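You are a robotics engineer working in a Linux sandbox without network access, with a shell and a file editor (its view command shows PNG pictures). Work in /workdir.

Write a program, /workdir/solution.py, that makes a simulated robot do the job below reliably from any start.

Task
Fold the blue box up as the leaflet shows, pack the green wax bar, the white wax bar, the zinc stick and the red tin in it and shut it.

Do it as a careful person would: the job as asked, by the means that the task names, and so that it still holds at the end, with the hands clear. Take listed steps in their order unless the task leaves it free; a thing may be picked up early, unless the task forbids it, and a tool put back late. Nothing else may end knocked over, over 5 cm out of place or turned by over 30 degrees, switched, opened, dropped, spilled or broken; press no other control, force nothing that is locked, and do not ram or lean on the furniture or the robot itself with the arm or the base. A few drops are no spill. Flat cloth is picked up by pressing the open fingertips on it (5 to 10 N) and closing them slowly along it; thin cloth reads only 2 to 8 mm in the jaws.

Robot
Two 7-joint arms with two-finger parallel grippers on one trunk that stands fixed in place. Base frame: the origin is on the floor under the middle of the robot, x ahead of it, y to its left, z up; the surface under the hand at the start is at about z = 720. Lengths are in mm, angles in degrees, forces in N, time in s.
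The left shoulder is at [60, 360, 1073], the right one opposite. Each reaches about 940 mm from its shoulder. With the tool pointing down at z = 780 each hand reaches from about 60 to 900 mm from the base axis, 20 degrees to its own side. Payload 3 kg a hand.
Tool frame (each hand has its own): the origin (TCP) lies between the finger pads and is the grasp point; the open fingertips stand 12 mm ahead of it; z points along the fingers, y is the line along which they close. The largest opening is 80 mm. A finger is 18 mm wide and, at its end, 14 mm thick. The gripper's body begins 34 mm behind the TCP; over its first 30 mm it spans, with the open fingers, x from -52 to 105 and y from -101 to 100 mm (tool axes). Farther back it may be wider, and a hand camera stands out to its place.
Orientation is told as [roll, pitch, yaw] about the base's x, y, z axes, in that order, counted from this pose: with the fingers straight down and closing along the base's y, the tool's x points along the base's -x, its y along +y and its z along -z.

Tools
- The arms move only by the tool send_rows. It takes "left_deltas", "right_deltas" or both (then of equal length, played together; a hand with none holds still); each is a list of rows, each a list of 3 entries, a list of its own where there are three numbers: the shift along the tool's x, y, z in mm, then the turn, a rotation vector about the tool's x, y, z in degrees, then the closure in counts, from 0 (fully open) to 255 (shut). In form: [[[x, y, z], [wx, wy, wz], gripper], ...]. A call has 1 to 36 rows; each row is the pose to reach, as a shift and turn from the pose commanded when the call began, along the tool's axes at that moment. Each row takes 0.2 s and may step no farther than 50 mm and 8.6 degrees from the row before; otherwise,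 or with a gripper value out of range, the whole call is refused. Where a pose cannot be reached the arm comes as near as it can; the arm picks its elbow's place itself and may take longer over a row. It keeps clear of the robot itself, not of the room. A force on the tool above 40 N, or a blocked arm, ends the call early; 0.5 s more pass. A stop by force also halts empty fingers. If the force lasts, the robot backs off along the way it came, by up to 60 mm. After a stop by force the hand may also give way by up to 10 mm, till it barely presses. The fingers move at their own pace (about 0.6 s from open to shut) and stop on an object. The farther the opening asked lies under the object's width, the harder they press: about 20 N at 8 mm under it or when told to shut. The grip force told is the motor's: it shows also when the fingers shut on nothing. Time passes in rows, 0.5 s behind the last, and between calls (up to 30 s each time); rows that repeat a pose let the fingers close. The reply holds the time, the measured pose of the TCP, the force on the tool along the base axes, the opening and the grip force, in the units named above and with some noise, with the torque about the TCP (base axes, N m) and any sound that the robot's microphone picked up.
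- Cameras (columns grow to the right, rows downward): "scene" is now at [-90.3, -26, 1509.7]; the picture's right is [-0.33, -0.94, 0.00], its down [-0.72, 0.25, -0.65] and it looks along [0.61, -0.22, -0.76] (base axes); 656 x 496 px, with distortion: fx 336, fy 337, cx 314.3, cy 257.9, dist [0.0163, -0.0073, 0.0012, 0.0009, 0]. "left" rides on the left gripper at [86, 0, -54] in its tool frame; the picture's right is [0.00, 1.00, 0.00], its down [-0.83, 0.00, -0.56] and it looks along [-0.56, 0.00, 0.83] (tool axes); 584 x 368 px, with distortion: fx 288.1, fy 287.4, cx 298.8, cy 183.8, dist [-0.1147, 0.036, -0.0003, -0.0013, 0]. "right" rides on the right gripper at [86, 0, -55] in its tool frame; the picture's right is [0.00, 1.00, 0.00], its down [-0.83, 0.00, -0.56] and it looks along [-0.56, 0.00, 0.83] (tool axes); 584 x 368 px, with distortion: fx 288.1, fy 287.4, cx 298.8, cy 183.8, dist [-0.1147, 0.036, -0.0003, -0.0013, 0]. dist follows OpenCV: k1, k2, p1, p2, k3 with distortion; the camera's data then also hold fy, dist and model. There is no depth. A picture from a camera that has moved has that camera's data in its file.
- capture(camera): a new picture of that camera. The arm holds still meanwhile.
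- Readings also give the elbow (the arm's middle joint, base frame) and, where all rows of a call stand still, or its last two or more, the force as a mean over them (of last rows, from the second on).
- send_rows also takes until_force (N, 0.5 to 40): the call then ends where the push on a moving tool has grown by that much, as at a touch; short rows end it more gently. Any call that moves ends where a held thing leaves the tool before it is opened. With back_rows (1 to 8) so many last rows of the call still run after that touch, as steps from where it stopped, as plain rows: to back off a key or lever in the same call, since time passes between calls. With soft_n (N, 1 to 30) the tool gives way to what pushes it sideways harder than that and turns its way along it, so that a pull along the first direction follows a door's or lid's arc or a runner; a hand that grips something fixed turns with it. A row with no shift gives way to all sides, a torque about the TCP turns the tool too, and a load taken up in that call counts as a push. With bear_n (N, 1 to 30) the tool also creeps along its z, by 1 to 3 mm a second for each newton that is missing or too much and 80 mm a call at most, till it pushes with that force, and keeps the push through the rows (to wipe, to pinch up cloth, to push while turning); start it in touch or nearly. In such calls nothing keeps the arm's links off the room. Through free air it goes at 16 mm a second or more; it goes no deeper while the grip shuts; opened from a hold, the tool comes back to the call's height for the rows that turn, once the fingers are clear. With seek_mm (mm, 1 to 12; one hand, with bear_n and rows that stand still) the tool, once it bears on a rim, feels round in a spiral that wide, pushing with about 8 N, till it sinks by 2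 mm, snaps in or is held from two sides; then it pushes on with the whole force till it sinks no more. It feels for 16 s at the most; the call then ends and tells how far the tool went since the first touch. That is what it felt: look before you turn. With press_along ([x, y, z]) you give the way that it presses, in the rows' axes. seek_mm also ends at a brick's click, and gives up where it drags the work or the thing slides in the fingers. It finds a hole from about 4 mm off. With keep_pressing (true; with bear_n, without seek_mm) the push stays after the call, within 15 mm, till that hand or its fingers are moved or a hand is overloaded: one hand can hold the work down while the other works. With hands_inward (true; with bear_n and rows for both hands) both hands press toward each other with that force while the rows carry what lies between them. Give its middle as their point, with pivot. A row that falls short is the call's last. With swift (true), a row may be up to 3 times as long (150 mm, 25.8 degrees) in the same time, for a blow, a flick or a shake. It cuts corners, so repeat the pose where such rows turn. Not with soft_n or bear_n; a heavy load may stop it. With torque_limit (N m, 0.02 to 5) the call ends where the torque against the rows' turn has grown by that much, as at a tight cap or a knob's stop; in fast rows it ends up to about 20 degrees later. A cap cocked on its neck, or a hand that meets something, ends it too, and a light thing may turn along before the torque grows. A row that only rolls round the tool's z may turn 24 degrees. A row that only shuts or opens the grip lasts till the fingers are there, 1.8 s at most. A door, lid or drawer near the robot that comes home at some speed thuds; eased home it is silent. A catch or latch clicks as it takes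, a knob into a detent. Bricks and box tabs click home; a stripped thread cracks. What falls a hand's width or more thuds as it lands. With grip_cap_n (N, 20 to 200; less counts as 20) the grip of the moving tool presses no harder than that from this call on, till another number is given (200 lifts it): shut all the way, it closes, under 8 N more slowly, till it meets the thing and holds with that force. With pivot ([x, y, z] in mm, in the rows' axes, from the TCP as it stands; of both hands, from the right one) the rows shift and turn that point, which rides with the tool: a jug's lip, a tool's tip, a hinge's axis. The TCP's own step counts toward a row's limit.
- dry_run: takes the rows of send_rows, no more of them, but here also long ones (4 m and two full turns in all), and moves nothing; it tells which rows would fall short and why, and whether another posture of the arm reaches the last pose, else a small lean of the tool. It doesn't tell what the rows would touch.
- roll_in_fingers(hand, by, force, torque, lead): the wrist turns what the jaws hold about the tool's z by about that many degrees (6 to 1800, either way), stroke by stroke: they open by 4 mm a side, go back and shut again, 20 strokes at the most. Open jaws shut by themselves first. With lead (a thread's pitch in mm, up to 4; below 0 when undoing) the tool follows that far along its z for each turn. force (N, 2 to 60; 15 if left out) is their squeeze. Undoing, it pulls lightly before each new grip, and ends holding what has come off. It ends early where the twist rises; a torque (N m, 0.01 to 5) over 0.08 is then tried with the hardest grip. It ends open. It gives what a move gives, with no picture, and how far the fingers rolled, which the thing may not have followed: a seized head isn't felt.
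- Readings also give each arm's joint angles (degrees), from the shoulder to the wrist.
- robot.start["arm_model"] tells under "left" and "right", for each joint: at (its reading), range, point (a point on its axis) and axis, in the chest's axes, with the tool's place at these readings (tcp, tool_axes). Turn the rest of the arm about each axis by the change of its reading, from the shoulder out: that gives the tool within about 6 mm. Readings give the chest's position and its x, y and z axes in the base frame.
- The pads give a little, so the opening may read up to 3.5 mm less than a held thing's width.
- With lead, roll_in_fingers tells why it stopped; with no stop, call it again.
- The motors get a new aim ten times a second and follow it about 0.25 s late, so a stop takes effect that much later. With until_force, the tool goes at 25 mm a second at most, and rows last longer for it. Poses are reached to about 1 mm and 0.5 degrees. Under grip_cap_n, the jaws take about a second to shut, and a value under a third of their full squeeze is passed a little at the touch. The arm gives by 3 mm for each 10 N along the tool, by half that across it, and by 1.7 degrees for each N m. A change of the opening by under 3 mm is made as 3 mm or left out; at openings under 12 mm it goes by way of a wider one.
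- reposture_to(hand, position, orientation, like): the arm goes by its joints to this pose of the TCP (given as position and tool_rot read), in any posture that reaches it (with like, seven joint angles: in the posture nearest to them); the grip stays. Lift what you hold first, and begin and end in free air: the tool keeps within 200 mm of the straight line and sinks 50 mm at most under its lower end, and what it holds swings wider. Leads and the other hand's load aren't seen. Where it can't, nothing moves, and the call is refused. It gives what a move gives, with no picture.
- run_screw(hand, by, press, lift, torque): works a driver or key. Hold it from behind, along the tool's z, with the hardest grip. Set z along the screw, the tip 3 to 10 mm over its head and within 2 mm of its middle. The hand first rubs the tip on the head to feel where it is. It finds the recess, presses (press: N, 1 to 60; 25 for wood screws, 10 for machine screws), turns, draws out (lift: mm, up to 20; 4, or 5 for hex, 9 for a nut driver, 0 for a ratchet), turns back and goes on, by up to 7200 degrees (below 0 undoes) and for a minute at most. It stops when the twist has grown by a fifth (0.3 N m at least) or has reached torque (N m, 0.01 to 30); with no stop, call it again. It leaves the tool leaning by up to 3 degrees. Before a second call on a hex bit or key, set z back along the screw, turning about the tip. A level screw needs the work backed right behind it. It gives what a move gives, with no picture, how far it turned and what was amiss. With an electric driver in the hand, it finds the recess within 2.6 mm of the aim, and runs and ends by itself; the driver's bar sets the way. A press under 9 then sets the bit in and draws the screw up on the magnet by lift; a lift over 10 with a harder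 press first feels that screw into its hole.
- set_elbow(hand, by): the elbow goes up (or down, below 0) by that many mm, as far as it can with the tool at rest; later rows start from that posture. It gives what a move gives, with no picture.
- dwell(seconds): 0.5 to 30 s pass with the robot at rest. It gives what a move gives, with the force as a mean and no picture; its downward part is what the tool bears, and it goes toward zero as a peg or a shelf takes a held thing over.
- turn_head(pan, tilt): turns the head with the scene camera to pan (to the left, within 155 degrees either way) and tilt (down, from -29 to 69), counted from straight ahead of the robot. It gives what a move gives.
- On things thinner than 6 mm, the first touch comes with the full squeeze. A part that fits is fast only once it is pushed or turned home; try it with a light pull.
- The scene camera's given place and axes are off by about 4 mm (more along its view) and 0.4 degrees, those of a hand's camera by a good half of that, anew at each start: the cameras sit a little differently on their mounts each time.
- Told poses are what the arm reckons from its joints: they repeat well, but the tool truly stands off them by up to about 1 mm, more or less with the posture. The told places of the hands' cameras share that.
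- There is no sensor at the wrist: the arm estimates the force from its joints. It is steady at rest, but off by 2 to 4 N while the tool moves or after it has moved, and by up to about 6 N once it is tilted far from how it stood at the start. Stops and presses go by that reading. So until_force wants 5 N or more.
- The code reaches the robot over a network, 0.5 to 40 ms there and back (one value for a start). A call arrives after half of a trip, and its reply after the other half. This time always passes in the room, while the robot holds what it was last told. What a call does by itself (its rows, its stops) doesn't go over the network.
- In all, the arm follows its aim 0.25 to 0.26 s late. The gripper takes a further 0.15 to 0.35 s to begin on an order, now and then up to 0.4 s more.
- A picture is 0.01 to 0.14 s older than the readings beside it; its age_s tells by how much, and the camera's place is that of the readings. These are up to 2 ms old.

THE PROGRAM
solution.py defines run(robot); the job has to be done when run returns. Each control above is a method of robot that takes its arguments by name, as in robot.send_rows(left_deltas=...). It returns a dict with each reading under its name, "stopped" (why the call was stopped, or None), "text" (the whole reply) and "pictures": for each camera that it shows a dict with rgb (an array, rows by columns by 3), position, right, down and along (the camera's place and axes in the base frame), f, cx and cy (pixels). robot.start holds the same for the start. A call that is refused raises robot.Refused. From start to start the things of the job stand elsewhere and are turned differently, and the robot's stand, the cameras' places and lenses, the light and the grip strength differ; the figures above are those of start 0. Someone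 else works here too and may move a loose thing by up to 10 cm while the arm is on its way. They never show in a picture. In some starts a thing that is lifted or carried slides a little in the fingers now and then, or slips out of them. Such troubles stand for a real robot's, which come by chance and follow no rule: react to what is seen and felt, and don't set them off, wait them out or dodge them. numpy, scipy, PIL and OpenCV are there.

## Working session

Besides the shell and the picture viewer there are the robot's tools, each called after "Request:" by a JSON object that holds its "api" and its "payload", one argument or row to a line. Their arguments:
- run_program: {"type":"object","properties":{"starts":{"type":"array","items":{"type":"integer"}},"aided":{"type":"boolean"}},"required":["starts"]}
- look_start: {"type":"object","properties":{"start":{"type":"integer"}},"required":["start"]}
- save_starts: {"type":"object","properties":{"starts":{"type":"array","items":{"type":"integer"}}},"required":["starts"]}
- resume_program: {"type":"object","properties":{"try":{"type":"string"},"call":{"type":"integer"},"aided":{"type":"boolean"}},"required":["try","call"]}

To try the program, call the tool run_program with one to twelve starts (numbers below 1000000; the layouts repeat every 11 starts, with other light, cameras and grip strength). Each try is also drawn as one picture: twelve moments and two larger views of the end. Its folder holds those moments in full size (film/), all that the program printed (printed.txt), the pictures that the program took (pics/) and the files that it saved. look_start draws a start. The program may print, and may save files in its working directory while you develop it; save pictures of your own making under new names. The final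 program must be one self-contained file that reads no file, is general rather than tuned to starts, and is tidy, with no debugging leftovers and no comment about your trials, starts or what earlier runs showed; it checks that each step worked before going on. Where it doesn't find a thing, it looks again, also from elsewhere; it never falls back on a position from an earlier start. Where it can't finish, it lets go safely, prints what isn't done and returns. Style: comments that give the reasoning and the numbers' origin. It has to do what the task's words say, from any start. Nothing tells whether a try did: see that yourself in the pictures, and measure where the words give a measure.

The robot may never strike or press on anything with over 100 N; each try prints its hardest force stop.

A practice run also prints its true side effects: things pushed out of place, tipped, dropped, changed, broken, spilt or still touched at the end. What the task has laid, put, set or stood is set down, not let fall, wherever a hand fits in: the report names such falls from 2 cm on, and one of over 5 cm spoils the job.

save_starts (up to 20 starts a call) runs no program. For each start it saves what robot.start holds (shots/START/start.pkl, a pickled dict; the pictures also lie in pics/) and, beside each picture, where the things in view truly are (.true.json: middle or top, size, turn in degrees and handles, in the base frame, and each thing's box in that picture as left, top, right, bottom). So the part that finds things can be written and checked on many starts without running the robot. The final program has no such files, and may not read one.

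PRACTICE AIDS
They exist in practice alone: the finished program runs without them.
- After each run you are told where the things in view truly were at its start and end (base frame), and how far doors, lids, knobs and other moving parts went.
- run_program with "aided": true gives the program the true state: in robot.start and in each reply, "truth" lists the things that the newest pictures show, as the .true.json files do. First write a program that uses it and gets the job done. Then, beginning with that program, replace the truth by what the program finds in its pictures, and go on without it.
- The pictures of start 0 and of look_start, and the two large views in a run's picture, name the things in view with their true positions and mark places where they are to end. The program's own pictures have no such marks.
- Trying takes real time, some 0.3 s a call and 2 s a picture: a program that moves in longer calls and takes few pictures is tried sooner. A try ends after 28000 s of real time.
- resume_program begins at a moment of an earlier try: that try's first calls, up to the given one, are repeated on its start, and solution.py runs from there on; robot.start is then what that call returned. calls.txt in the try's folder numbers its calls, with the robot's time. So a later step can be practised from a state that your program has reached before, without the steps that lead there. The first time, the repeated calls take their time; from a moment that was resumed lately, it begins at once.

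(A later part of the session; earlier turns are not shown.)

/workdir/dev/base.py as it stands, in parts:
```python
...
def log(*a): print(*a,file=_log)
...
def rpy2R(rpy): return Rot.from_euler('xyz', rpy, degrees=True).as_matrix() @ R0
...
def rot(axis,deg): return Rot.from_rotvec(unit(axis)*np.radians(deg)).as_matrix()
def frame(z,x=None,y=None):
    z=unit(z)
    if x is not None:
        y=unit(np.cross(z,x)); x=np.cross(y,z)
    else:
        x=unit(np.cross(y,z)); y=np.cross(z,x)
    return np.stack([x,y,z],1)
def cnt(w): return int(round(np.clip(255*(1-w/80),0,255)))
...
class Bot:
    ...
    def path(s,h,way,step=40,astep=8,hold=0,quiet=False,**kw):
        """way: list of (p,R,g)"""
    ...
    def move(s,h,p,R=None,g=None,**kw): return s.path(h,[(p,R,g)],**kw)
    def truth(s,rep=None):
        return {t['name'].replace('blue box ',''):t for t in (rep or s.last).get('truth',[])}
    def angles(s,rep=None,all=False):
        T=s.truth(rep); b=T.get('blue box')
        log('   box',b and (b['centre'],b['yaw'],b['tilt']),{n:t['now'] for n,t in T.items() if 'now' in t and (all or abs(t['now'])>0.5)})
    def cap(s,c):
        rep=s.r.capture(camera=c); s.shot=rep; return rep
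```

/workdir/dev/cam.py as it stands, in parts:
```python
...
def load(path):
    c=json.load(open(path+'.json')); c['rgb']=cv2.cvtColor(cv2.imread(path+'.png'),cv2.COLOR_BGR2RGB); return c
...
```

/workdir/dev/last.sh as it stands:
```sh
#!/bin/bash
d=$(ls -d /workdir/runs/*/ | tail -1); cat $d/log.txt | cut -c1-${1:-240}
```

```bash
cd /workdir
cat > dev/prim.py <<'EOF'
Z=np.array([0,0,1.])
def boxframe(b):
    bx=b.truth()['blue box']; Q=rot(Z,bx['yaw']); return np.array([*bx['centre'][:2],720.]),Q[:,0],Q[:,1]
def meas(b,h):
    r=b.last; return np.array(r[h+'_position']),rpy2R(r[h+'_tool_rot']),r[h+'_gripper_width']
def press(b,h,N,F0=np.zeros(3),n=3):
    for i in range(n):
        e=np.array([0,0,N])-(np.array(b.last[h+'_contact_force'])-F0)
        if i and abs(e[2])<2 and np.linalg.norm(e[:2])<3: break
        b.move(h,b.p[h]-e*np.array([.4,.4,.42]),step=6,hold=2)
def stroke_pose(L,D,d,a):
    """opening and tilt that put the worker pad on the panel at angle a"""
    a=np.radians(a); pv=np.array([-D-14,3.])
    def pt(r): return np.array([r*np.cos(a)+1.5*np.sin(a),1.5+r*np.sin(a)-1.5*np.cos(a)])-pv
    E=pt(L); s=np.sqrt(E@E-d*d); t=np.arctan2(E[1],E[0])-np.arctan2(d,s)
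    if a-t>np.pi/2:
        E=pt(L-d); s=np.hypot(*E); t=np.arctan2(E[1],E[0])
    return s-14,np.degrees(t)
def crease(b,name,hinge,out,L,D,cam,final,h='right'):
    """hinge: point on hinge line at table height; out: unit vector to the free edge; cam: +-1"""
    st={'D':D}
    def pose(w,t,off=np.zeros(3)):
        t=np.radians(t); u=out*np.cos(t)+Z*np.sin(t); z=out*np.sin(t)-Z*np.cos(t)
        pv=hinge+out*(-st['D']-14)+3*Z
        return pv+u*(14+w/2)-12*z+off, frame(z,y=-u*cam)
    def rep(tag):
        p,R,w=meas(b,h); f=lambda q:np.round([(q-hinge)@out,q[2]-720],1)
        log('   ',tag,'in',f(p+R@[0,cam*w/2,12]),'out',f(p+R@[0,-cam*w/2,12]),'gf',b.last[h+'_gripper_force'],'T',b.last[h+'_torque']); b.angles()
    w0=min(80,D+L+6)
    b.move(h,*pose(w0,-1,90*Z),cnt(w0))
    b.move(h,*pose(w0,-1,5*Z),hold=2); F0=np.array(b.last[h+'_contact_force'])
    b.move(h,*pose(w0,-1,-2*Z),step=4,hold=1)
    press(b,h,27,F0); off=b.p[h]-pose(w0,-1)[0]; rep('pressed')
    a0=0
    for k,a1 in enumerate((20,60,final)):
        d=0 if k==0 else min(12,L*np.sin(np.radians(a0))-0.7)
        wc,t0=stroke_pose(L,D,d,a0); t0=max(t0+1,-1)
        if k:
            w0=min(80,wc+6)
            b.move(h,*pose(w0,t,off),cnt(w0),step=5,hold=3)
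            b.move(h,*pose(w0,t0,off),astep=4,hold=1)
        b.move(h,*pose(wc,t0,off),cnt(wc-4),step=3,hold=4,grip_cap_n=20); rep('closed')
        way=[]; g=wc-4
        for a in np.linspace(a0,a1,int((a1-a0)/3.5)+2)[1:]:
            w,t=stroke_pose(L,D,d,a); t+=1
            wl=stroke_pose(L,D,d,min(a+4,a1))[0]-np.interp(a,[0,50,80],[4,4,0])
            if wl<g-3.1 or a==a1: g=wl
            way.append((*pose(w,t,off*np.interp(a,[0,40,90],[1,1,.7])),cnt(g)))
        for i in range(0,len(way),12):
            b.path(h,way[i:i+12],hold=2,grip_cap_n=20); rep('stroke')
        a0=0.58*a1-7 if k else 5
    way=[]
    for a in np.arange(a1,75,-5):
        w,t=stroke_pose(L,D,d,a)
        if w>g+3.1: g=w
        way.append((*pose(w,t+1,off*.7),cnt(g)))
    b.path(h,way,hold=3); rep('back')
    b.move(h,*pose(w,t+1,5*Z),step=5)
    b.move(h,b.p[h]+70*Z); rep('off')
EOF
cat dev/base.py dev/prim.py > solution.py; cat >> solution.py <<'EOF'
def run(robot):
    b=Bot(robot)
    b.move('left',[450,200,1050])
    O,ex,ey=boxframe(b)
    b.move('right',O+[0,0,200],rpy2R([0,0,0])); b.cap('right')
    crease(b,'right side',O+91.5*ex,ex,39,37,1,160)
    b.cap('right')
EOF
```

```text
(no output)
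```

Request:
{"api": "run_program", "payload": {
  "starts": [7],
  "aided": true
}}

```text
start 7: the program ran to its end; ended at 51 s after 27 calls; force stops 1, the hardest at 41 N; side effects: none; picture: runs/014_start7/film.png
truly, at the start (base frame, mm): blue box middle [628.0, -283.0, 721.0], turned -91.0 degrees; green wax bar middle [508.0, -56.0, 732.0], turned -62.0 degrees; blue box inside top [629.0, -283.0, 723.0], turned -91.0 degrees; white wax bar middle [599.0, 6.0, 732.0], turned 4.0 degrees; zinc stick middle [561.0, -484.0, 733.0], turned 80.0 degrees; red tin middle [762.0, -463.0, 731.0], turned 30.0 degrees; blue box left side middle [630.0, -172.0, 721.0], turned to 0.0 degrees (shut 90.0, open 0.0); blue box left front ear middle [540.0, -171.0, 721.0], turned to 0.0 degrees (shut 90.0, open 0.0); blue box left back ear middle [718.0, -174.0, 721.0], turned to 0.0 degrees (shut 90.0, open 0.0); blue box right front ear middle [536.0, -393.0, 721.0], turned to 0.0 degrees (shut 90.0, open 0.0); blue box inner wall middle [494.0, -281.0, 721.0], turned to 0.0 degrees (shut 90.0, open 0.0); blue box left lid wing middle [804.0, -185.0, 721.0], turned to 0.0 degrees (shut 90.0, open 0.0); blue box wall top middle [516.0, -281.0, 721.0], turned to -0.0 degrees (shut 90.0, open 0.0); blue box front wall middle [539.0, -282.0, 721.0], turned to -0.0 degrees (shut 90.0, open 0.0); blue box right side middle [626.0, -394.0, 721.0], turned to 0.0 degrees (shut 90.0, open 0.0); blue box back wall middle [716.0, -285.0, 721.0], turned to -0.0 degrees (shut 90.0, open 0.0)
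truly, at the end (base frame, mm): blue box middle [626.0, -282.0, 722.0], turned -91.0 degrees; green wax bar middle [508.0, -56.0, 732.0], turned -62.0 degrees; blue box inside top [627.0, -282.0, 723.0], turned -91.0 degrees; white wax bar middle [599.0, 6.0, 732.0], turned 4.0 degrees; zinc stick middle [561.0, -484.0, 733.0], turned 80.0 degrees; red tin middle [762.0, -463.0, 731.0], turned 30.0 degrees; blue box right side middle [624.0, -393.0, 722.0], turned to 0.1 degrees (shut 90.0, open 0.0); blue box right back ear middle [712.0, -394.0, 722.0], turned to 0.1 degrees (shut 90.0, open 0.0); blue box right front ear middle [534.0, -391.0, 722.0], turned to 0.1 degrees (shut 90.0, open 0.0); blue box back wall middle [714.0, -283.0, 722.0], turned to -0.0 degrees (shut 90.0, open 0.0); blue box front wall middle [537.0, -281.0, 722.0], turned to 0.1 degrees (shut 90.0, open 0.0); blue box wall top middle [514.0, -280.0, 722.0], turned to -0.0 degrees (shut 90.0, open 0.0); blue box inner wall middle [492.0, -280.0, 722.0], turned to -0.0 degrees (shut 90.0, open 0.0); blue box right lid wing middle [799.0, -385.0, 722.0], turned to 0.0 degrees (shut 90.0, open 0.0); blue box left side middle [627.0, -171.0, 722.0], turned to 0.1 degrees (shut 90.0, open 0.0); blue box lid middle [798.0, -284.0, 721.0], turned to 0.0 degrees (shut 90.0, open 0.0)
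truly, parts that move: blue box left side turns from 90 (shut) to 0 (open) degrees: 0 at the start, 0 to 0.1 on the way, 0.1 at the end; blue box left front ear turns from 90 (shut) to 0 (open) degrees: 0 at the start, 0 to 0 on the way, 0 at the end; blue box left back ear turns from 90 (shut) to 0 (open) degrees: 0 at the start, 0 to 0 on the way, 0 at the end; blue box right front ear turns from 90 (shut) to 0 (open) degrees: 0 at the start, 0 to 0.1 on the way, 0.1 at the end; blue box inner wall turns from 90 (shut) to 0 (open) degrees: 0 at the start, 0 to 0 on the way, -0 at the end; blue box left lid wing turns from 90 (shut) to 0 (open) degrees: 0 at the start, 0 to 0 on the way, 0 at the end; blue box wall top turns from 90 (shut) to 0 (open) degrees: -0 at the start, -0 to -0 on the way, -0 at the end; blue box front wall turns from 90 (shut) to 0 (open) degrees: -0 at the start, -0 to 0.1 on the way, 0.1 at the end
```

```bash
/workdir/dev/last.sh 200
```

```text
t2.3 left [ 450.  200. 1050.] err [-0.5  0.2 -0.3] 0.1 F [-1.0, 0.2, 1.8] w 80.0 
t4.3 right [ 628. -283.  920.] err [0.4 0.3 0. ] 0.2 F [1.9, 1.0, -0.5] w 80.0 
t5.7 right [ 626.3 -377.7  824.1] err [-0.1 -0.2 -0.2] 0.1 F [-0.1, 0.4, -0.4] w 80.0 
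t7.2 right [ 626.3 -377.7  739.1] err [-0.1  0.4 -0.2] 0.1 F [0.6, 0.9, -0.6] w 80.0 
t8.4 right [ 626.3 -377.7  732.1] err [ 0.4 -0.   1.7] 0.1 F [0.4, 1.7, 3.5] w 80.0 
t9.7 right [ 626.3 -377.4  722.4] err [ 0.8  0.2 10.8] 0.5 F [-9.6, 1.6, 25.3] w 80.0 
t10.9 right [ 622.2 -377.1  722. ] err [ 4.8 -0.1 11.3] 0.8 F [1.9, 1.7, 21.6] w 80.0 
t12.0 right [ 622.7 -376.8  720. ] err [ 4.3 -0.4 13.2] 0.8 F [0.1, 1.8, 26.0] w 80.0 
    pressed in [-37.6   2.3] out [42.4  0.2] gf 0.1 T [0.36, 0.11, 0.1]
   box ([628.0, -283.0, 721.0], -91.0, 0) {}
t14.1 right [ 622.7 -374.8  720.1] err [ 4.4 -2.1 13.1] 0.9 F [1.3, -3.1, 25.9] w 76.2 
    closed in [-36.    2.2] out [40.2  0.2] gf 14.2 T [0.6, 0.03, 0.08]
   box ([628.0, -284.0, 721.0], -91.0, 0) {}
t15.9 right [ 622.8 -371.9  727.7] err [ 4.6 -1.6 11.4] 3.2 F [1.1, 2.1, 0.9] w 76.0 stopped in row 7 (right hand): the force on the tool passed its limit at 41 N ; the commanded pose is now the measu
    stroke in [-37.9   4.1] out [37.8 10.2] gf 0.2 T [0.06, -0.05, -0.14]
   box ([627.0, -280.0, 721.0], -91.0, 0) {}
t17.7 right [ 622.7 -374.5  728.1] err [ 4.5 -0.7 11.2] 1.4 F [0.7, 1.6, 22.0] w 79.6 
t19.1 right [ 622.7 -376.7  720.5] err [ 4.6 -0.5 12.8] 1.1 F [1.4, 2.6, 26.9] w 80.0 
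t20.6 right [ 622.7 -374.6  720.5] err [ 4.5 -0.5 12.8] 1.3 F [0.5, 2.9, 27.8] w 74.4 
    closed in [-36.9   2.3] out [37.5  0.3] gf 7.9 T [1.07, 0.21, -0.01]
   box ([627.0, -281.0, 721.0], -91.0, 0) {}
t23.9 right [ 623.  -365.5  735.2] err [ 4.1 -0.3  9.7] 1.4 F [2.2, -2.4, 21.3] w 64.0 
    stroke in [-36.1   4.5] out [25.4 22.2] gf 0.1 T [1.09, -0.23, -0.06]
   box ([627.0, -282.0, 721.0], -91.0, 0) {}
t26.2 right [ 623.4 -360.6  739.5] err [ 3.6 -1.7  9.1] 1.2 F [0.4, -2.0, 19.8] w 61.2 
    stroke in [-36.1   6.1] out [20.7 28.8] gf 0.1 T [0.84, -0.1, -0.01]
   box ([627.0, -282.0, 721.0], -91.0, 0) {}
t27.8 right [ 622.9 -367.1  740.6] err [ 3.8 -1.3 10.2] 1.5 F [2.8, -3.0, 23.1] w 76.4 
t29.5 right [ 622.7 -375.2  723.9] err [ 4.4 -0.8 11.9] 1.6 F [0.7, 1.5, 25.3] w 78.0 
t31.3 right [ 622.8 -372.2  723.7] err [ 4.2 -0.4 11.9] 1.3 F [-0.9, 1.4, 26.0] w 68.8 
    closed in [-35.9   2.4] out [32.9  4.8] gf 0.0 T [1.08, 0.12, 0.05]
   box ([627.0, -282.0, 721.0], -91.0, 0) {}
t34.6 right [ 623.6 -360.1  737.2] err [ 3.3 -2.   8.4] 0.9 F [-0.1, -4.7, 20.3] w 56.6 
    stroke in [-35.4   5.2] out [18.3 23.3] gf 0.1 T [0.66, -0.08, 0.04]
   box ([627.0, -283.0, 721.0], -91.0, 0) {}
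t38.5 right [ 624.4 -344.6  739.9] err [ 2.3 -3.1  6.6] 0.7 F [2.3, -4.0, 19.4] w 32.2 
    stroke in [-34.6   8. ] out [-6.8 24.3] gf 0.2 T [0.43, -0.07, -0.23]
   box ([626.0, -284.0, 721.0], -91.0, 0) {}
t42.3 right [ 624.5 -337.9  733.2] err [ 2.2 -2.8  7.4] 0.5 F [2.1, -5.6, 19.1] w 14.0 
    stroke in [-35.1   6.8] out [-22.4  12.7] gf 0.1 T [0.39, 0.13, -0.19]
   box ([626.0, -284.0, 721.0], -91.0, 0) {}
t43.7 right [ 624.5 -338.2  731.6] err [ 2.3 -3.7  7.9] 0.7 F [0.3, -5.5, 19.9] w 14.0 
    stroke in [-34.9   5.8] out [-21.8  10.7] gf 0.1 T [0.26, 0.24, 0.07]
   box ([626.0, -283.0, 721.0], -91.0, 0) {}
t48.2 right [ 624.2 -356.3  740.2] err [2.5 0.8 7.2] 1.0 F [1.4, 2.0, 16.6] w 51.6 
    back in [-38.4   6.6] out [ 9.4 26. ] gf 0.1 T [0.72, 0.06, -0.1]
   box ([626.0, -280.0, 721.0], -91.0, 0) {}
t49.6 right [ 626.7 -356.9  755.1] err [-0.4 -1.1 -1.7] 0.4 F [-0.4, 0.7, -1.4] w 52.4 
t50.5 right [ 626.7 -356.9  825.1] err [-0.7 -0.6 -0.8] 0.5 F [1.2, 0.5, -1.8] w 52.4 
    off in [-36.3  82.9] out [ 11.8 103.6] gf 0.0 T [0.02, 0.3, -0.22]
   box ([626.0, -282.0, 722.0], -91.0, 0) {}
```

```bash
cd /workdir && cat dev/base.py && cat dev/prim.py && cat dev/last.sh && ls runs
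```

```text
import numpy as np, cv2, json, pickle
from scipy.spatial.transform import Rotation as Rot, Slerp
_log=open('log.txt','w',buffering=1)
def log(*a): print(*a,file=_log)
R0 = np.diag([-1.0, 1.0, -1.0])
def rpy2R(rpy): return Rot.from_euler('xyz', rpy, degrees=True).as_matrix() @ R0
def R2rpy(R): return Rot.from_matrix(R @ R0).as_euler('xyz', degrees=True)
def unit(v):
    v=np.asarray(v,float); return v/np.linalg.norm(v)
def rot(axis,deg): return Rot.from_rotvec(unit(axis)*np.radians(deg)).as_matrix()
def frame(z,x=None,y=None):
    z=unit(z)
    if x is not None:
        y=unit(np.cross(z,x)); x=np.cross(y,z)
    else:
        x=unit(np.cross(y,z)); y=np.cross(z,x)
    return np.stack([x,y,z],1)
def cnt(w): return int(round(np.clip(255*(1-w/80),0,255)))
H=('left','right')
class Bot:
    def __init__(s, robot):
        s.r=robot; s.last=robot.start; s.p={}; s.R={}; s.g={}
        for h in H:
            s.sync(h); w=s.last[h+'_gripper_width']; s.g[h]=255 if w<1.5 else cnt(w)
    def sync(s,h):
        s.p[h]=np.array(s.last[h+'_position'],float); s.R[h]=rpy2R(s.last[h+'_tool_rot'])
    def path(s,h,way,step=40,astep=8,hold=0,quiet=False,**kw):
        """way: list of (p,R,g)"""
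        P=[];p0,R_0,g0=s.p[h],s.R[h],s.g[h]
        for w in way:
            p=np.asarray(w[0],float); R=w[1] if len(w)>1 and w[1] is not None else R_0; g=w[2] if len(w)>2 and w[2] is not None else g0
            rv=Rot.from_matrix(R_0.T@R).as_rotvec()
            n=int(max(1,np.ceil(np.linalg.norm(p-p0)/step),np.ceil(np.degrees(np.linalg.norm(rv))/astep)))
            for i in range(1,n+1): P.append((p0+(p-p0)*i/n,R_0@Rot.from_rotvec(rv*i/n).as_matrix(),g))
            p0,R_0,g0=p,R,g
        P+=[P[-1]]*hold
        while P:
            Q,P=P[:36],P[36:]
            rows=[[(s.R[h].T@(p-s.p[h])).tolist(),Rot.from_matrix(s.R[h].T@R).as_rotvec(degrees=True).tolist(),g] for p,R,g in Q]
            rep=s.last=s.r.send_rows(**{h+'_deltas':rows},**kw)
            s.p[h],s.R[h],s.g[h]=Q[-1]
            err=np.array(rep[h+'_position'])-s.p[h]; ea=np.degrees(Rot.from_matrix(s.R[h].T@rpy2R(rep[h+'_tool_rot'])).magnitude())
            if not quiet: log('t%.1f'%rep['time'],h,np.round(s.p[h],1),'err',np.round(err,1),'%.1f'%ea,'F',rep[h+'_contact_force'],'w',rep[h+'_gripper_width'],s.extra(rep).replace('the force on the tool changed by as much as was asked; the commanded pose now lies on the row\'s line, as far along as the tool got','TOUCH').replace('(the readings are from after the stop)','')[:260])
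            if rep['stopped'] or 'bear_n' in kw: s.sync(h)
            if rep['stopped']: break
        return rep
    def extra(s,rep):
        skip=('time','left_','right_','chest','head','left joints','right joints','stops so far')
        return ' | '.join(l for l in rep['text'].split('\n') if not l.startswith(skip))
    def move(s,h,p,R=None,g=None,**kw): return s.path(h,[(p,R,g)],**kw)
    def truth(s,rep=None):
        return {t['name'].replace('blue box ',''):t for t in (rep or s.last).get('truth',[])}
    def angles(s,rep=None,all=False):
        T=s.truth(rep); b=T.get('blue box')
        log('   box',b and (b['centre'],b['yaw'],b['tilt']),{n:t['now'] for n,t in T.items() if 'now' in t and (all or abs(t['now'])>0.5)})
    def cap(s,c):
        rep=s.r.capture(camera=c); s.shot=rep; return rep
Z=np.array([0,0,1.])
def boxframe(b):
    bx=b.truth()['blue box']; Q=rot(Z,bx['yaw']); return np.array([*bx['centre'][:2],720.]),Q[:,0],Q[:,1]
def meas(b,h):
    r=b.last; return np.array(r[h+'_position']),rpy2R(r[h+'_tool_rot']),r[h+'_gripper_width']
def press(b,h,N,F0=np.zeros(3),n=3):
    for i in range(n):
        e=np.array([0,0,N])-(np.array(b.last[h+'_contact_force'])-F0)
        if i and abs(e[2])<2 and np.linalg.norm(e[:2])<3: break
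        b.move(h,b.p[h]-e*np.array([.4,.4,.42]),step=6,hold=2)
def stroke_pose(L,D,d,a):
    """opening and tilt that put the worker pad on the panel at angle a"""
    a=np.radians(a); pv=np.array([-D-14,3.])
    def pt(r): return np.array([r*np.cos(a)+1.5*np.sin(a),1.5+r*np.sin(a)-1.5*np.cos(a)])-pv
    E=pt(L); s=np.sqrt(E@E-d*d); t=np.arctan2(E[1],E[0])-np.arctan2(d,s)
    if a-t>np.pi/2:
        E=pt(L-d); s=np.hypot(*E); t=np.arctan2(E[1],E[0])
    return s-14,np.degrees(t)
def crease(b,name,hinge,out,L,D,cam,final,h='right'):
    """hinge: point on hinge line at table height; out: unit vector to the free edge; cam: +-1"""
    st={'D':D}
    def pose(w,t,off=np.zeros(3)):
        t=np.radians(t); u=out*np.cos(t)+Z*np.sin(t); z=out*np.sin(t)-Z*np.cos(t)
        pv=hinge+out*(-st['D']-14)+3*Z
        return pv+u*(14+w/2)-12*z+off, frame(z,y=-u*cam)
    def rep(tag):
        p,R,w=meas(b,h); f=lambda q:np.round([(q-hinge)@out,q[2]-720],1)
        log('   ',tag,'in',f(p+R@[0,cam*w/2,12]),'out',f(p+R@[0,-cam*w/2,12]),'gf',b.last[h+'_gripper_force'],'T',b.last[h+'_torque']); b.angles()
    w0=min(80,D+L+6)
    b.move(h,*pose(w0,-1,90*Z),cnt(w0))
    b.move(h,*pose(w0,-1,5*Z),hold=2); F0=np.array(b.last[h+'_contact_force'])
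    b.move(h,*pose(w0,-1,-2*Z),step=4,hold=1)
    press(b,h,27,F0); off=b.p[h]-pose(w0,-1)[0]; rep('pressed')
    a0=0
    for k,a1 in enumerate((20,60,final)):
        d=0 if k==0 else min(12,L*np.sin(np.radians(a0))-0.7)
        wc,t0=stroke_pose(L,D,d,a0); t0=max(t0+1,-1)
        if k:
            w0=min(80,wc+6)
            b.move(h,*pose(w0,t,off),cnt(w0),step=5,hold=3)
            b.move(h,*pose(w0,t0,off),astep=4,hold=1)
        b.move(h,*pose(wc,t0,off),cnt(wc-4),step=3,hold=4,grip_cap_n=20); rep('closed')
        way=[]; g=wc-4
        for a in np.linspace(a0,a1,int((a1-a0)/3.5)+2)[1:]:
            w,t=stroke_pose(L,D,d,a); t+=1
            wl=stroke_pose(L,D,d,min(a+4,a1))[0]-np.interp(a,[0,50,80],[4,4,0])
            if wl<g-3.1 or a==a1: g=wl
            way.append((*pose(w,t,off*np.interp(a,[0,40,90],[1,1,.7])),cnt(g)))
        for i in range(0,len(way),12):
            b.path(h,way[i:i+12],hold=2,grip_cap_n=20); rep('stroke')
        a0=0.58*a1-7 if k else 5
    way=[]
    for a in np.arange(a1,75,-5):
        w,t=stroke_pose(L,D,d,a)
        if w>g+3.1: g=w
        way.append((*pose(w,t+1,off*.7),cnt(g)))
    b.path(h,way,hold=3); rep('back')
    b.move(h,*pose(w,t+1,5*Z),step=5)
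    b.move(h,b.p[h]+70*Z); rep('off')
#!/bin/bash
d=$(ls -d /workdir/runs/*/ | tail -1); cat $d/log.txt | cut -c1-${1:-240}
002_start0
003_start7
004_start7
005_start7
006_start7
007_start7
008_start7
009_start7
010_start7
011_start7
012_start7
013_start7
014_start7
```

View /workdir/start0/pics/000_scene.png

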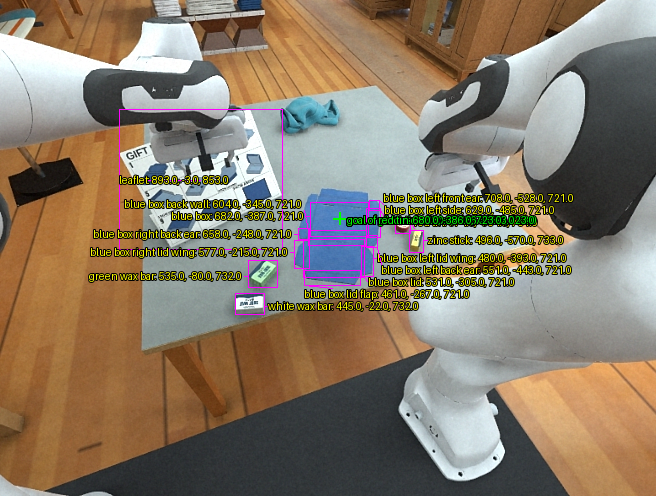

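```bash
cd /workdir && ls runs/002_start0/pics | head -30; ls *.png dev/ ; cat runs/013_start7/log.txt | cut -c1-220; echo; cat runs/014_start7/log.txt | cut -c1-220 | head -30
```

```text
000_left.json
000_left.png
000_right.json
000_right.png
000_scene.json
000_scene.png
002_left.json
002_left.png
004_left.json
004_left.png
006_left.json
006_left.png
009_scene.json
009_scene.png
011_right.json
011_right.png
014_right.json
014_right.png
dev/:
base.py
cam.py
kin.py
last.sh
prim.py
t2.2 left [ 450.  200. 1050.] err [-0.6  0.4 -1.1] 0.2 F [0.3, -1.1, 2.1] w 80.0 
t4.3 right [ 626.2 -388.3  831.2] err [ 0.1  0.3 -0. ] 0.4 F [1.5, 1.5, -0.6] w 60.0 
t5.9 right [ 626.2 -388.3  739.2] err [0.  0.1 0.1] 0.2 F [0.2, 0.7, 1.3] w 60.0 
   in [74.9 -0.1  8. ] out [1.349e+02 1.000e-01 6.600e+00] gf 0.1 T [0.0, -0.05, -0.03]
   box ([628.0, -283.0, 721.0], -91.0, 0) {}
t7.7 right [ 626.2 -388.1  720.7] err [ 1.7 -0.3 12.7] 1.4 F [-10.3, -0.3, 27.0] w 60.0 
   in [75.   1.6  2.3] out [135.    2.    0.5] gf 0.3 T [0.91, 0.11, 0.31]
   box ([629.0, -283.0, 721.0], -91.0, 0) {}
t9.6 right [ 626.2 -386.1  720.8] err [ 2.6 -1.1 12.6] 1.4 F [-7.6, -2.9, 29.0] w 55.2 
   in [76.2  2.7  2.3] out [131.4   2.7   0.5] gf 18.2 T [0.93, 0.12, 0.11]
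   box ([629.0, -283.0, 721.0], -91.0, 0) {}
t10.8 right [ 626.2 -385.8  721.7] err [ 2.4 -1.  12.4] 1.4 F [-6.9, -1.5, 25.1] w 55.2 
   in [76.1  2.5  2.2] out [131.3   2.5   2. ] gf 17.8 T [0.85, 0.22, -0.02]
   box ([629.0, -283.0, 721.0], -91.0, 0) {'right side': 2.3}
t11.9 right [ 626.2 -385.3  723.2] err [ 2.4 -1.  12.1] 1.4 F [-4.8, -2.3, 24.2] w 55.0 
   in [76.1  2.5  2.5] out [131.1   2.6   4.1] gf 16.9 T [0.9, 0.26, 0.03]
   box ([629.0, -283.0, 721.0], -91.0, 0) {'right side': 5.5}
t13.6 right [ 626.2 -384.8  724.6] err [ 2.8 -1.3 11.9] 1.3 F [-4.6, -2.2, 22.0] w 54.0 
   in [76.9  2.9  2.7] out [130.8   2.9   6.3] gf 18.5 T [0.94, 0.11, -0.09]
   box ([629.0, -283.0, 721.0], -91.0, 0) {'right side': 8.5}
t15.3 right [ 626.2 -384.2  726. ] err [ 2.8 -1.6 11.6] 1.5 F [-3.3, -2.9, 21.7] w 53.2 
   in [77.5  2.9  3.1] out [130.4   2.9   8.3] gf 18.3 T [0.88, 0.03, -0.1]
   box ([630.0, -283.0, 721.0], -91.0, 0) {'right side': 10.9}
t17.0 right [ 626.2 -383.3  728.1] err [ 3.1 -1.8 10.9] 1.6 F [-3.8, -5.0, 21.2] w 52.2 
   in [78.   3.2  3.3] out [129.6   3.2  11. ] gf 19.4 T [0.87, -0.08, 0.04]
   box ([630.0, -283.0, 721.0], -91.0, 0) {'right side': 15.2}
t18.7 right [ 626.3 -382.2  730.1] err [ 3.2 -1.9 10.9] 1.2 F [-2.4, -5.5, 18.7] w 50.8 
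   in [78.7  3.5  4. ] out [128.4   3.3  14.5] gf 17.9 T [0.71, -0.08, 0.11]
   box ([630.0, -283.0, 721.0], -91.0, 0) {'right side': 20.7}
t20.3 right [ 626.3 -381.1  732. ] err [ 3.1 -2.2 10.6] 1.3 F [-2.2, -5.7, 21.6] w 49.6 
   in [79.4  3.4  4.6] out [127.3   3.2  17.4] gf 17.8 T [0.77, 0.0, 0.02]
   box ([630.0, -283.0, 721.0], -91.0, 0) {'right side': 25.2}
t21.5 right [ 626.3 -379.4  734.4] err [ 3.4 -0.1  9.6] 1.1 F [-0.9, -1.3, 17.5] w 43.4 
   in [79.8  3.5  5.6] out [120.9   3.3  19.7] gf 0.0 T [0.55, -0.19, -0.06]
   box ([630.0, -283.0, 721.0], -91.0, 0) {'right side': 7.8}
   box ([630.0, -283.0, 721.0], -91.0, 0) {'right side': 7.8}

t2.3 left [ 450.  200. 1050.] err [-0.5  0.2 -0.3] 0.1 F [-1.0, 0.2, 1.8] w 80.0 
t4.3 right [ 628. -283.  920.] err [0.4 0.3 0. ] 0.2 F [1.9, 1.0, -0.5] w 80.0 
t5.7 right [ 626.3 -377.7  824.1] err [-0.1 -0.2 -0.2] 0.1 F [-0.1, 0.4, -0.4] w 80.0 
t7.2 right [ 626.3 -377.7  739.1] err [-0.1  0.4 -0.2] 0.1 F [0.6, 0.9, -0.6] w 80.0 
t8.4 right [ 626.3 -377.7  732.1] err [ 0.4 -0.   1.7] 0.1 F [0.4, 1.7, 3.5] w 80.0 
t9.7 right [ 626.3 -377.4  722.4] err [ 0.8  0.2 10.8] 0.5 F [-9.6, 1.6, 25.3] w 80.0 
t10.9 right [ 622.2 -377.1  722. ] err [ 4.8 -0.1 11.3] 0.8 F [1.9, 1.7, 21.6] w 80.0 
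t12.0 right [ 622.7 -376.8  720. ] err [ 4.3 -0.4 13.2] 0.8 F [0.1, 1.8, 26.0] w 80.0 
    pressed in [-37.6   2.3] out [42.4  0.2] gf 0.1 T [0.36, 0.11, 0.1]
   box ([628.0, -283.0, 721.0], -91.0, 0) {}
t14.1 right [ 622.7 -374.8  720.1] err [ 4.4 -2.1 13.1] 0.9 F [1.3, -3.1, 25.9] w 76.2 
    closed in [-36.    2.2] out [40.2  0.2] gf 14.2 T [0.6, 0.03, 0.08]
   box ([628.0, -284.0, 721.0], -91.0, 0) {}
t15.9 right [ 622.8 -371.9  727.7] err [ 4.6 -1.6 11.4] 3.2 F [1.1, 2.1, 0.9] w 76.0 stopped in row 7 (right hand): the force on the tool passed its limit at 41 N ; the commanded pose is now the measured one
    stroke in [-37.9   4.1] out [37.8 10.2] gf 0.2 T [0.06, -0.05, -0.14]
   box ([627.0, -280.0, 721.0], -91.0, 0) {}
t17.7 right [ 622.7 -374.5  728.1] err [ 4.5 -0.7 11.2] 1.4 F [0.7, 1.6, 22.0] w 79.6 
t19.1 right [ 622.7 -376.7  720.5] err [ 4.6 -0.5 12.8] 1.1 F [1.4, 2.6, 26.9] w 80.0 
t20.6 right [ 622.7 -374.6  720.5] err [ 4.5 -0.5 12.8] 1.3 F [0.5, 2.9, 27.8] w 74.4 
    closed in [-36.9   2.3] out [37.5  0.3] gf 7.9 T [1.07, 0.21, -0.01]
   box ([627.0, -281.0, 721.0], -91.0, 0) {}
t23.9 right [ 623.  -365.5  735.2] err [ 4.1 -0.3  9.7] 1.4 F [2.2, -2.4, 21.3] w 64.0 
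    stroke in [-36.1   4.5] out [25.4 22.2] gf 0.1 T [1.09, -0.23, -0.06]
   box ([627.0, -282.0, 721.0], -91.0, 0) {}
t26.2 right [ 623.4 -360.6  739.5] err [ 3.6 -1.7  9.1] 1.2 F [0.4, -2.0, 19.8] w 61.2 
    stroke in [-36.1   6.1] out [20.7 28.8] gf 0.1 T [0.84, -0.1, -0.01]
   box ([627.0, -282.0, 721.0], -91.0, 0) {}
t27.8 right [ 622.9 -367.1  740.6] err [ 3.8 -1.3 10.2] 1.5 F [2.8, -3.0, 23.1] w 76.4 
t29.5 right [ 622.7 -375.2  723.9] err [ 4.4 -0.8 11.9] 1.6 F [0.7, 1.5, 25.3] w 78.0 
t31.3 right [ 622.8 -372.2  723.7] err [ 4.2 -0.4 11.9] 1.3 F [-0.9, 1.4, 26.0] w 68.8 ls: cannot access '*.png': No such file or directory
```

```bash
cd /workdir && python3 -c "
import json
d=json.load(open('shots/7/pics/000_scene.true.json'))
d=d if isinstance(d,list) else d.get('things',d)
for t in d: print(t)
"
```

```text
{'name': 'blue box', 'centre': [628.0, -283.0, 721.0], 'size': [183.0, 138.0, 3.0], 'yaw': -91.0, 'tilt': 0, 'foot_top_z': [720.0, 723.0], 'box': [313, 239, 363, 270]}
{'name': 'green wax bar', 'centre': [508.0, -56.0, 732.0], 'size': [75.0, 48.0, 24.0], 'yaw': -62.0, 'tilt': 0, 'foot_top_z': [720.0, 744.0], 'box': [276, 274, 300, 295]}
{'name': 'blue box inside', 'top': [629.0, -283.0, 723.0], 'size': [156.0, 101.0], 'yaw': -91.0}
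{'name': 'white wax bar', 'centre': [599.0, 6.0, 732.0], 'size': [75.0, 48.0, 24.0], 'yaw': 4.0, 'tilt': 0, 'foot_top_z': [720.0, 744.0], 'box': [261, 260, 277, 279]}
{'name': 'zinc stick', 'centre': [561.0, -484.0, 733.0], 'size': [70.0, 27.0, 26.0], 'yaw': 80.0, 'tilt': 0, 'foot_top_z': [720.0, 746.0], 'box': [380, 250, 399, 260]}
{'name': 'red tin', 'centre': [762.0, -463.0, 731.0], 'size': [48.0, 48.0, 22.0], 'yaw': 30.0, 'tilt': 0, 'foot_top_z': [720.0, 742.0], 'box': [361, 221, 372, 231]}
{'name': 'blue box left side', 'centre': [630.0, -172.0, 721.0], 'moves': 'turns', 'axis': [1.0, -0.02, 0.0], 'pivot': [629.0, -192.0, 721.0], 'now': 0.0, 'shut_open': [90.0, 0.0], 'box': [304, 246, 319, 271]}
{'name': 'blue box left front ear', 'centre': [540.0, -171.0, 721.0], 'handles': [[521.0, -179.0, 721.0]], 'moves': 'turns', 'axis': [0.02, 1.0, 0.0], 'pivot': [564.0, -170.0, 721.0], 'now': 0.0, 'shut_open': [90.0, 0.0], 'box': [311, 269, 322, 280]}
{'name': 'blue box left back ear', 'centre': [718.0, -174.0, 721.0], 'handles': [[734.0, -182.0, 721.0]], 'moves': 'turns', 'axis': [-0.02, -1.0, 0.0], 'pivot': [695.0, -173.0, 721.0], 'now': 0.0, 'shut_open': [90.0, 0.0], 'box': [303, 239, 312, 248]}
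{'name': 'blue box right front ear', 'centre': [536.0, -393.0, 721.0], 'handles': [[518.0, -388.0, 721.0]], 'moves': 'turns', 'axis': [0.02, 1.0, 0.0], 'pivot': [560.0, -394.0, 721.0], 'now': 0.0, 'shut_open': [90.0, 0.0], 'box': [364, 260, 374, 271]}
{'name': 'blue box inner wall', 'centre': [494.0, -281.0, 721.0], 'handles': [[483.0, -281.0, 721.0]], 'moves': 'turns', 'axis': [0.02, 1.0, 0.0], 'pivot': [513.0, -281.0, 721.0], 'now': 0.0, 'shut_open': [90.0, 0.0], 'box': [323, 271, 369, 286]}
{'name': 'blue box left lid wing', 'centre': [804.0, -185.0, 721.0], 'handles': [[813.0, -176.0, 721.0]], 'moves': 'turns', 'axis': [1.0, -0.02, 0.0], 'pivot': [801.0, -199.0, 721.0], 'now': 0.0, 'shut_open': [90.0, 0.0], 'box': [301, 222, 312, 238]}
{'name': 'blue box wall top', 'centre': [516.0, -281.0, 721.0], 'moves': 'turns', 'axis': [0.02, 1.0, 0.0], 'pivot': [520.0, -281.0, 721.0], 'now': -0.0, 'shut_open': [90.0, 0.0], 'box': [323, 270, 367, 278]}
{'name': 'blue box front wall', 'centre': [539.0, -282.0, 721.0], 'moves': 'turns', 'axis': [0.02, 1.0, 0.0], 'pivot': [559.0, -282.0, 721.0], 'now': -0.0, 'shut_open': [90.0, 0.0], 'box': [319, 262, 368, 277]}
{'name': 'blue box right side', 'centre': [626.0, -394.0, 721.0], 'moves': 'turns', 'axis': [-1.0, 0.02, 0.0], 'pivot': [626.0, -375.0, 721.0], 'now': 0.0, 'shut_open': [90.0, 0.0], 'box': [353, 238, 373, 262]}
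{'name': 'blue box back wall', 'centre': [716.0, -285.0, 721.0], 'moves': 'turns', 'axis': [-0.02, -1.0, 0.0], 'pivot': [697.0, -284.0, 721.0], 'now': -0.0, 'shut_open': [90.0, 0.0], 'box': [311, 233, 353, 245]}
```

```bash
cd /workdir && python3 -c "
import cv2,numpy as np
ims=[cv2.imread('runs/002_start0/pics/%s.png'%n) for n in ['002_left','004_left','006_left','011_right']]
ims=[cv2.resize(i,None,fx=1.5,fy=1.5,interpolation=cv2.INTER_CUBIC) for i in ims]
cv2.imwrite('/tmp/m.png',np.vstack([np.hstack(ims[:2]),np.hstack(ims[2:])]))
"
```

```text
(no output)
```

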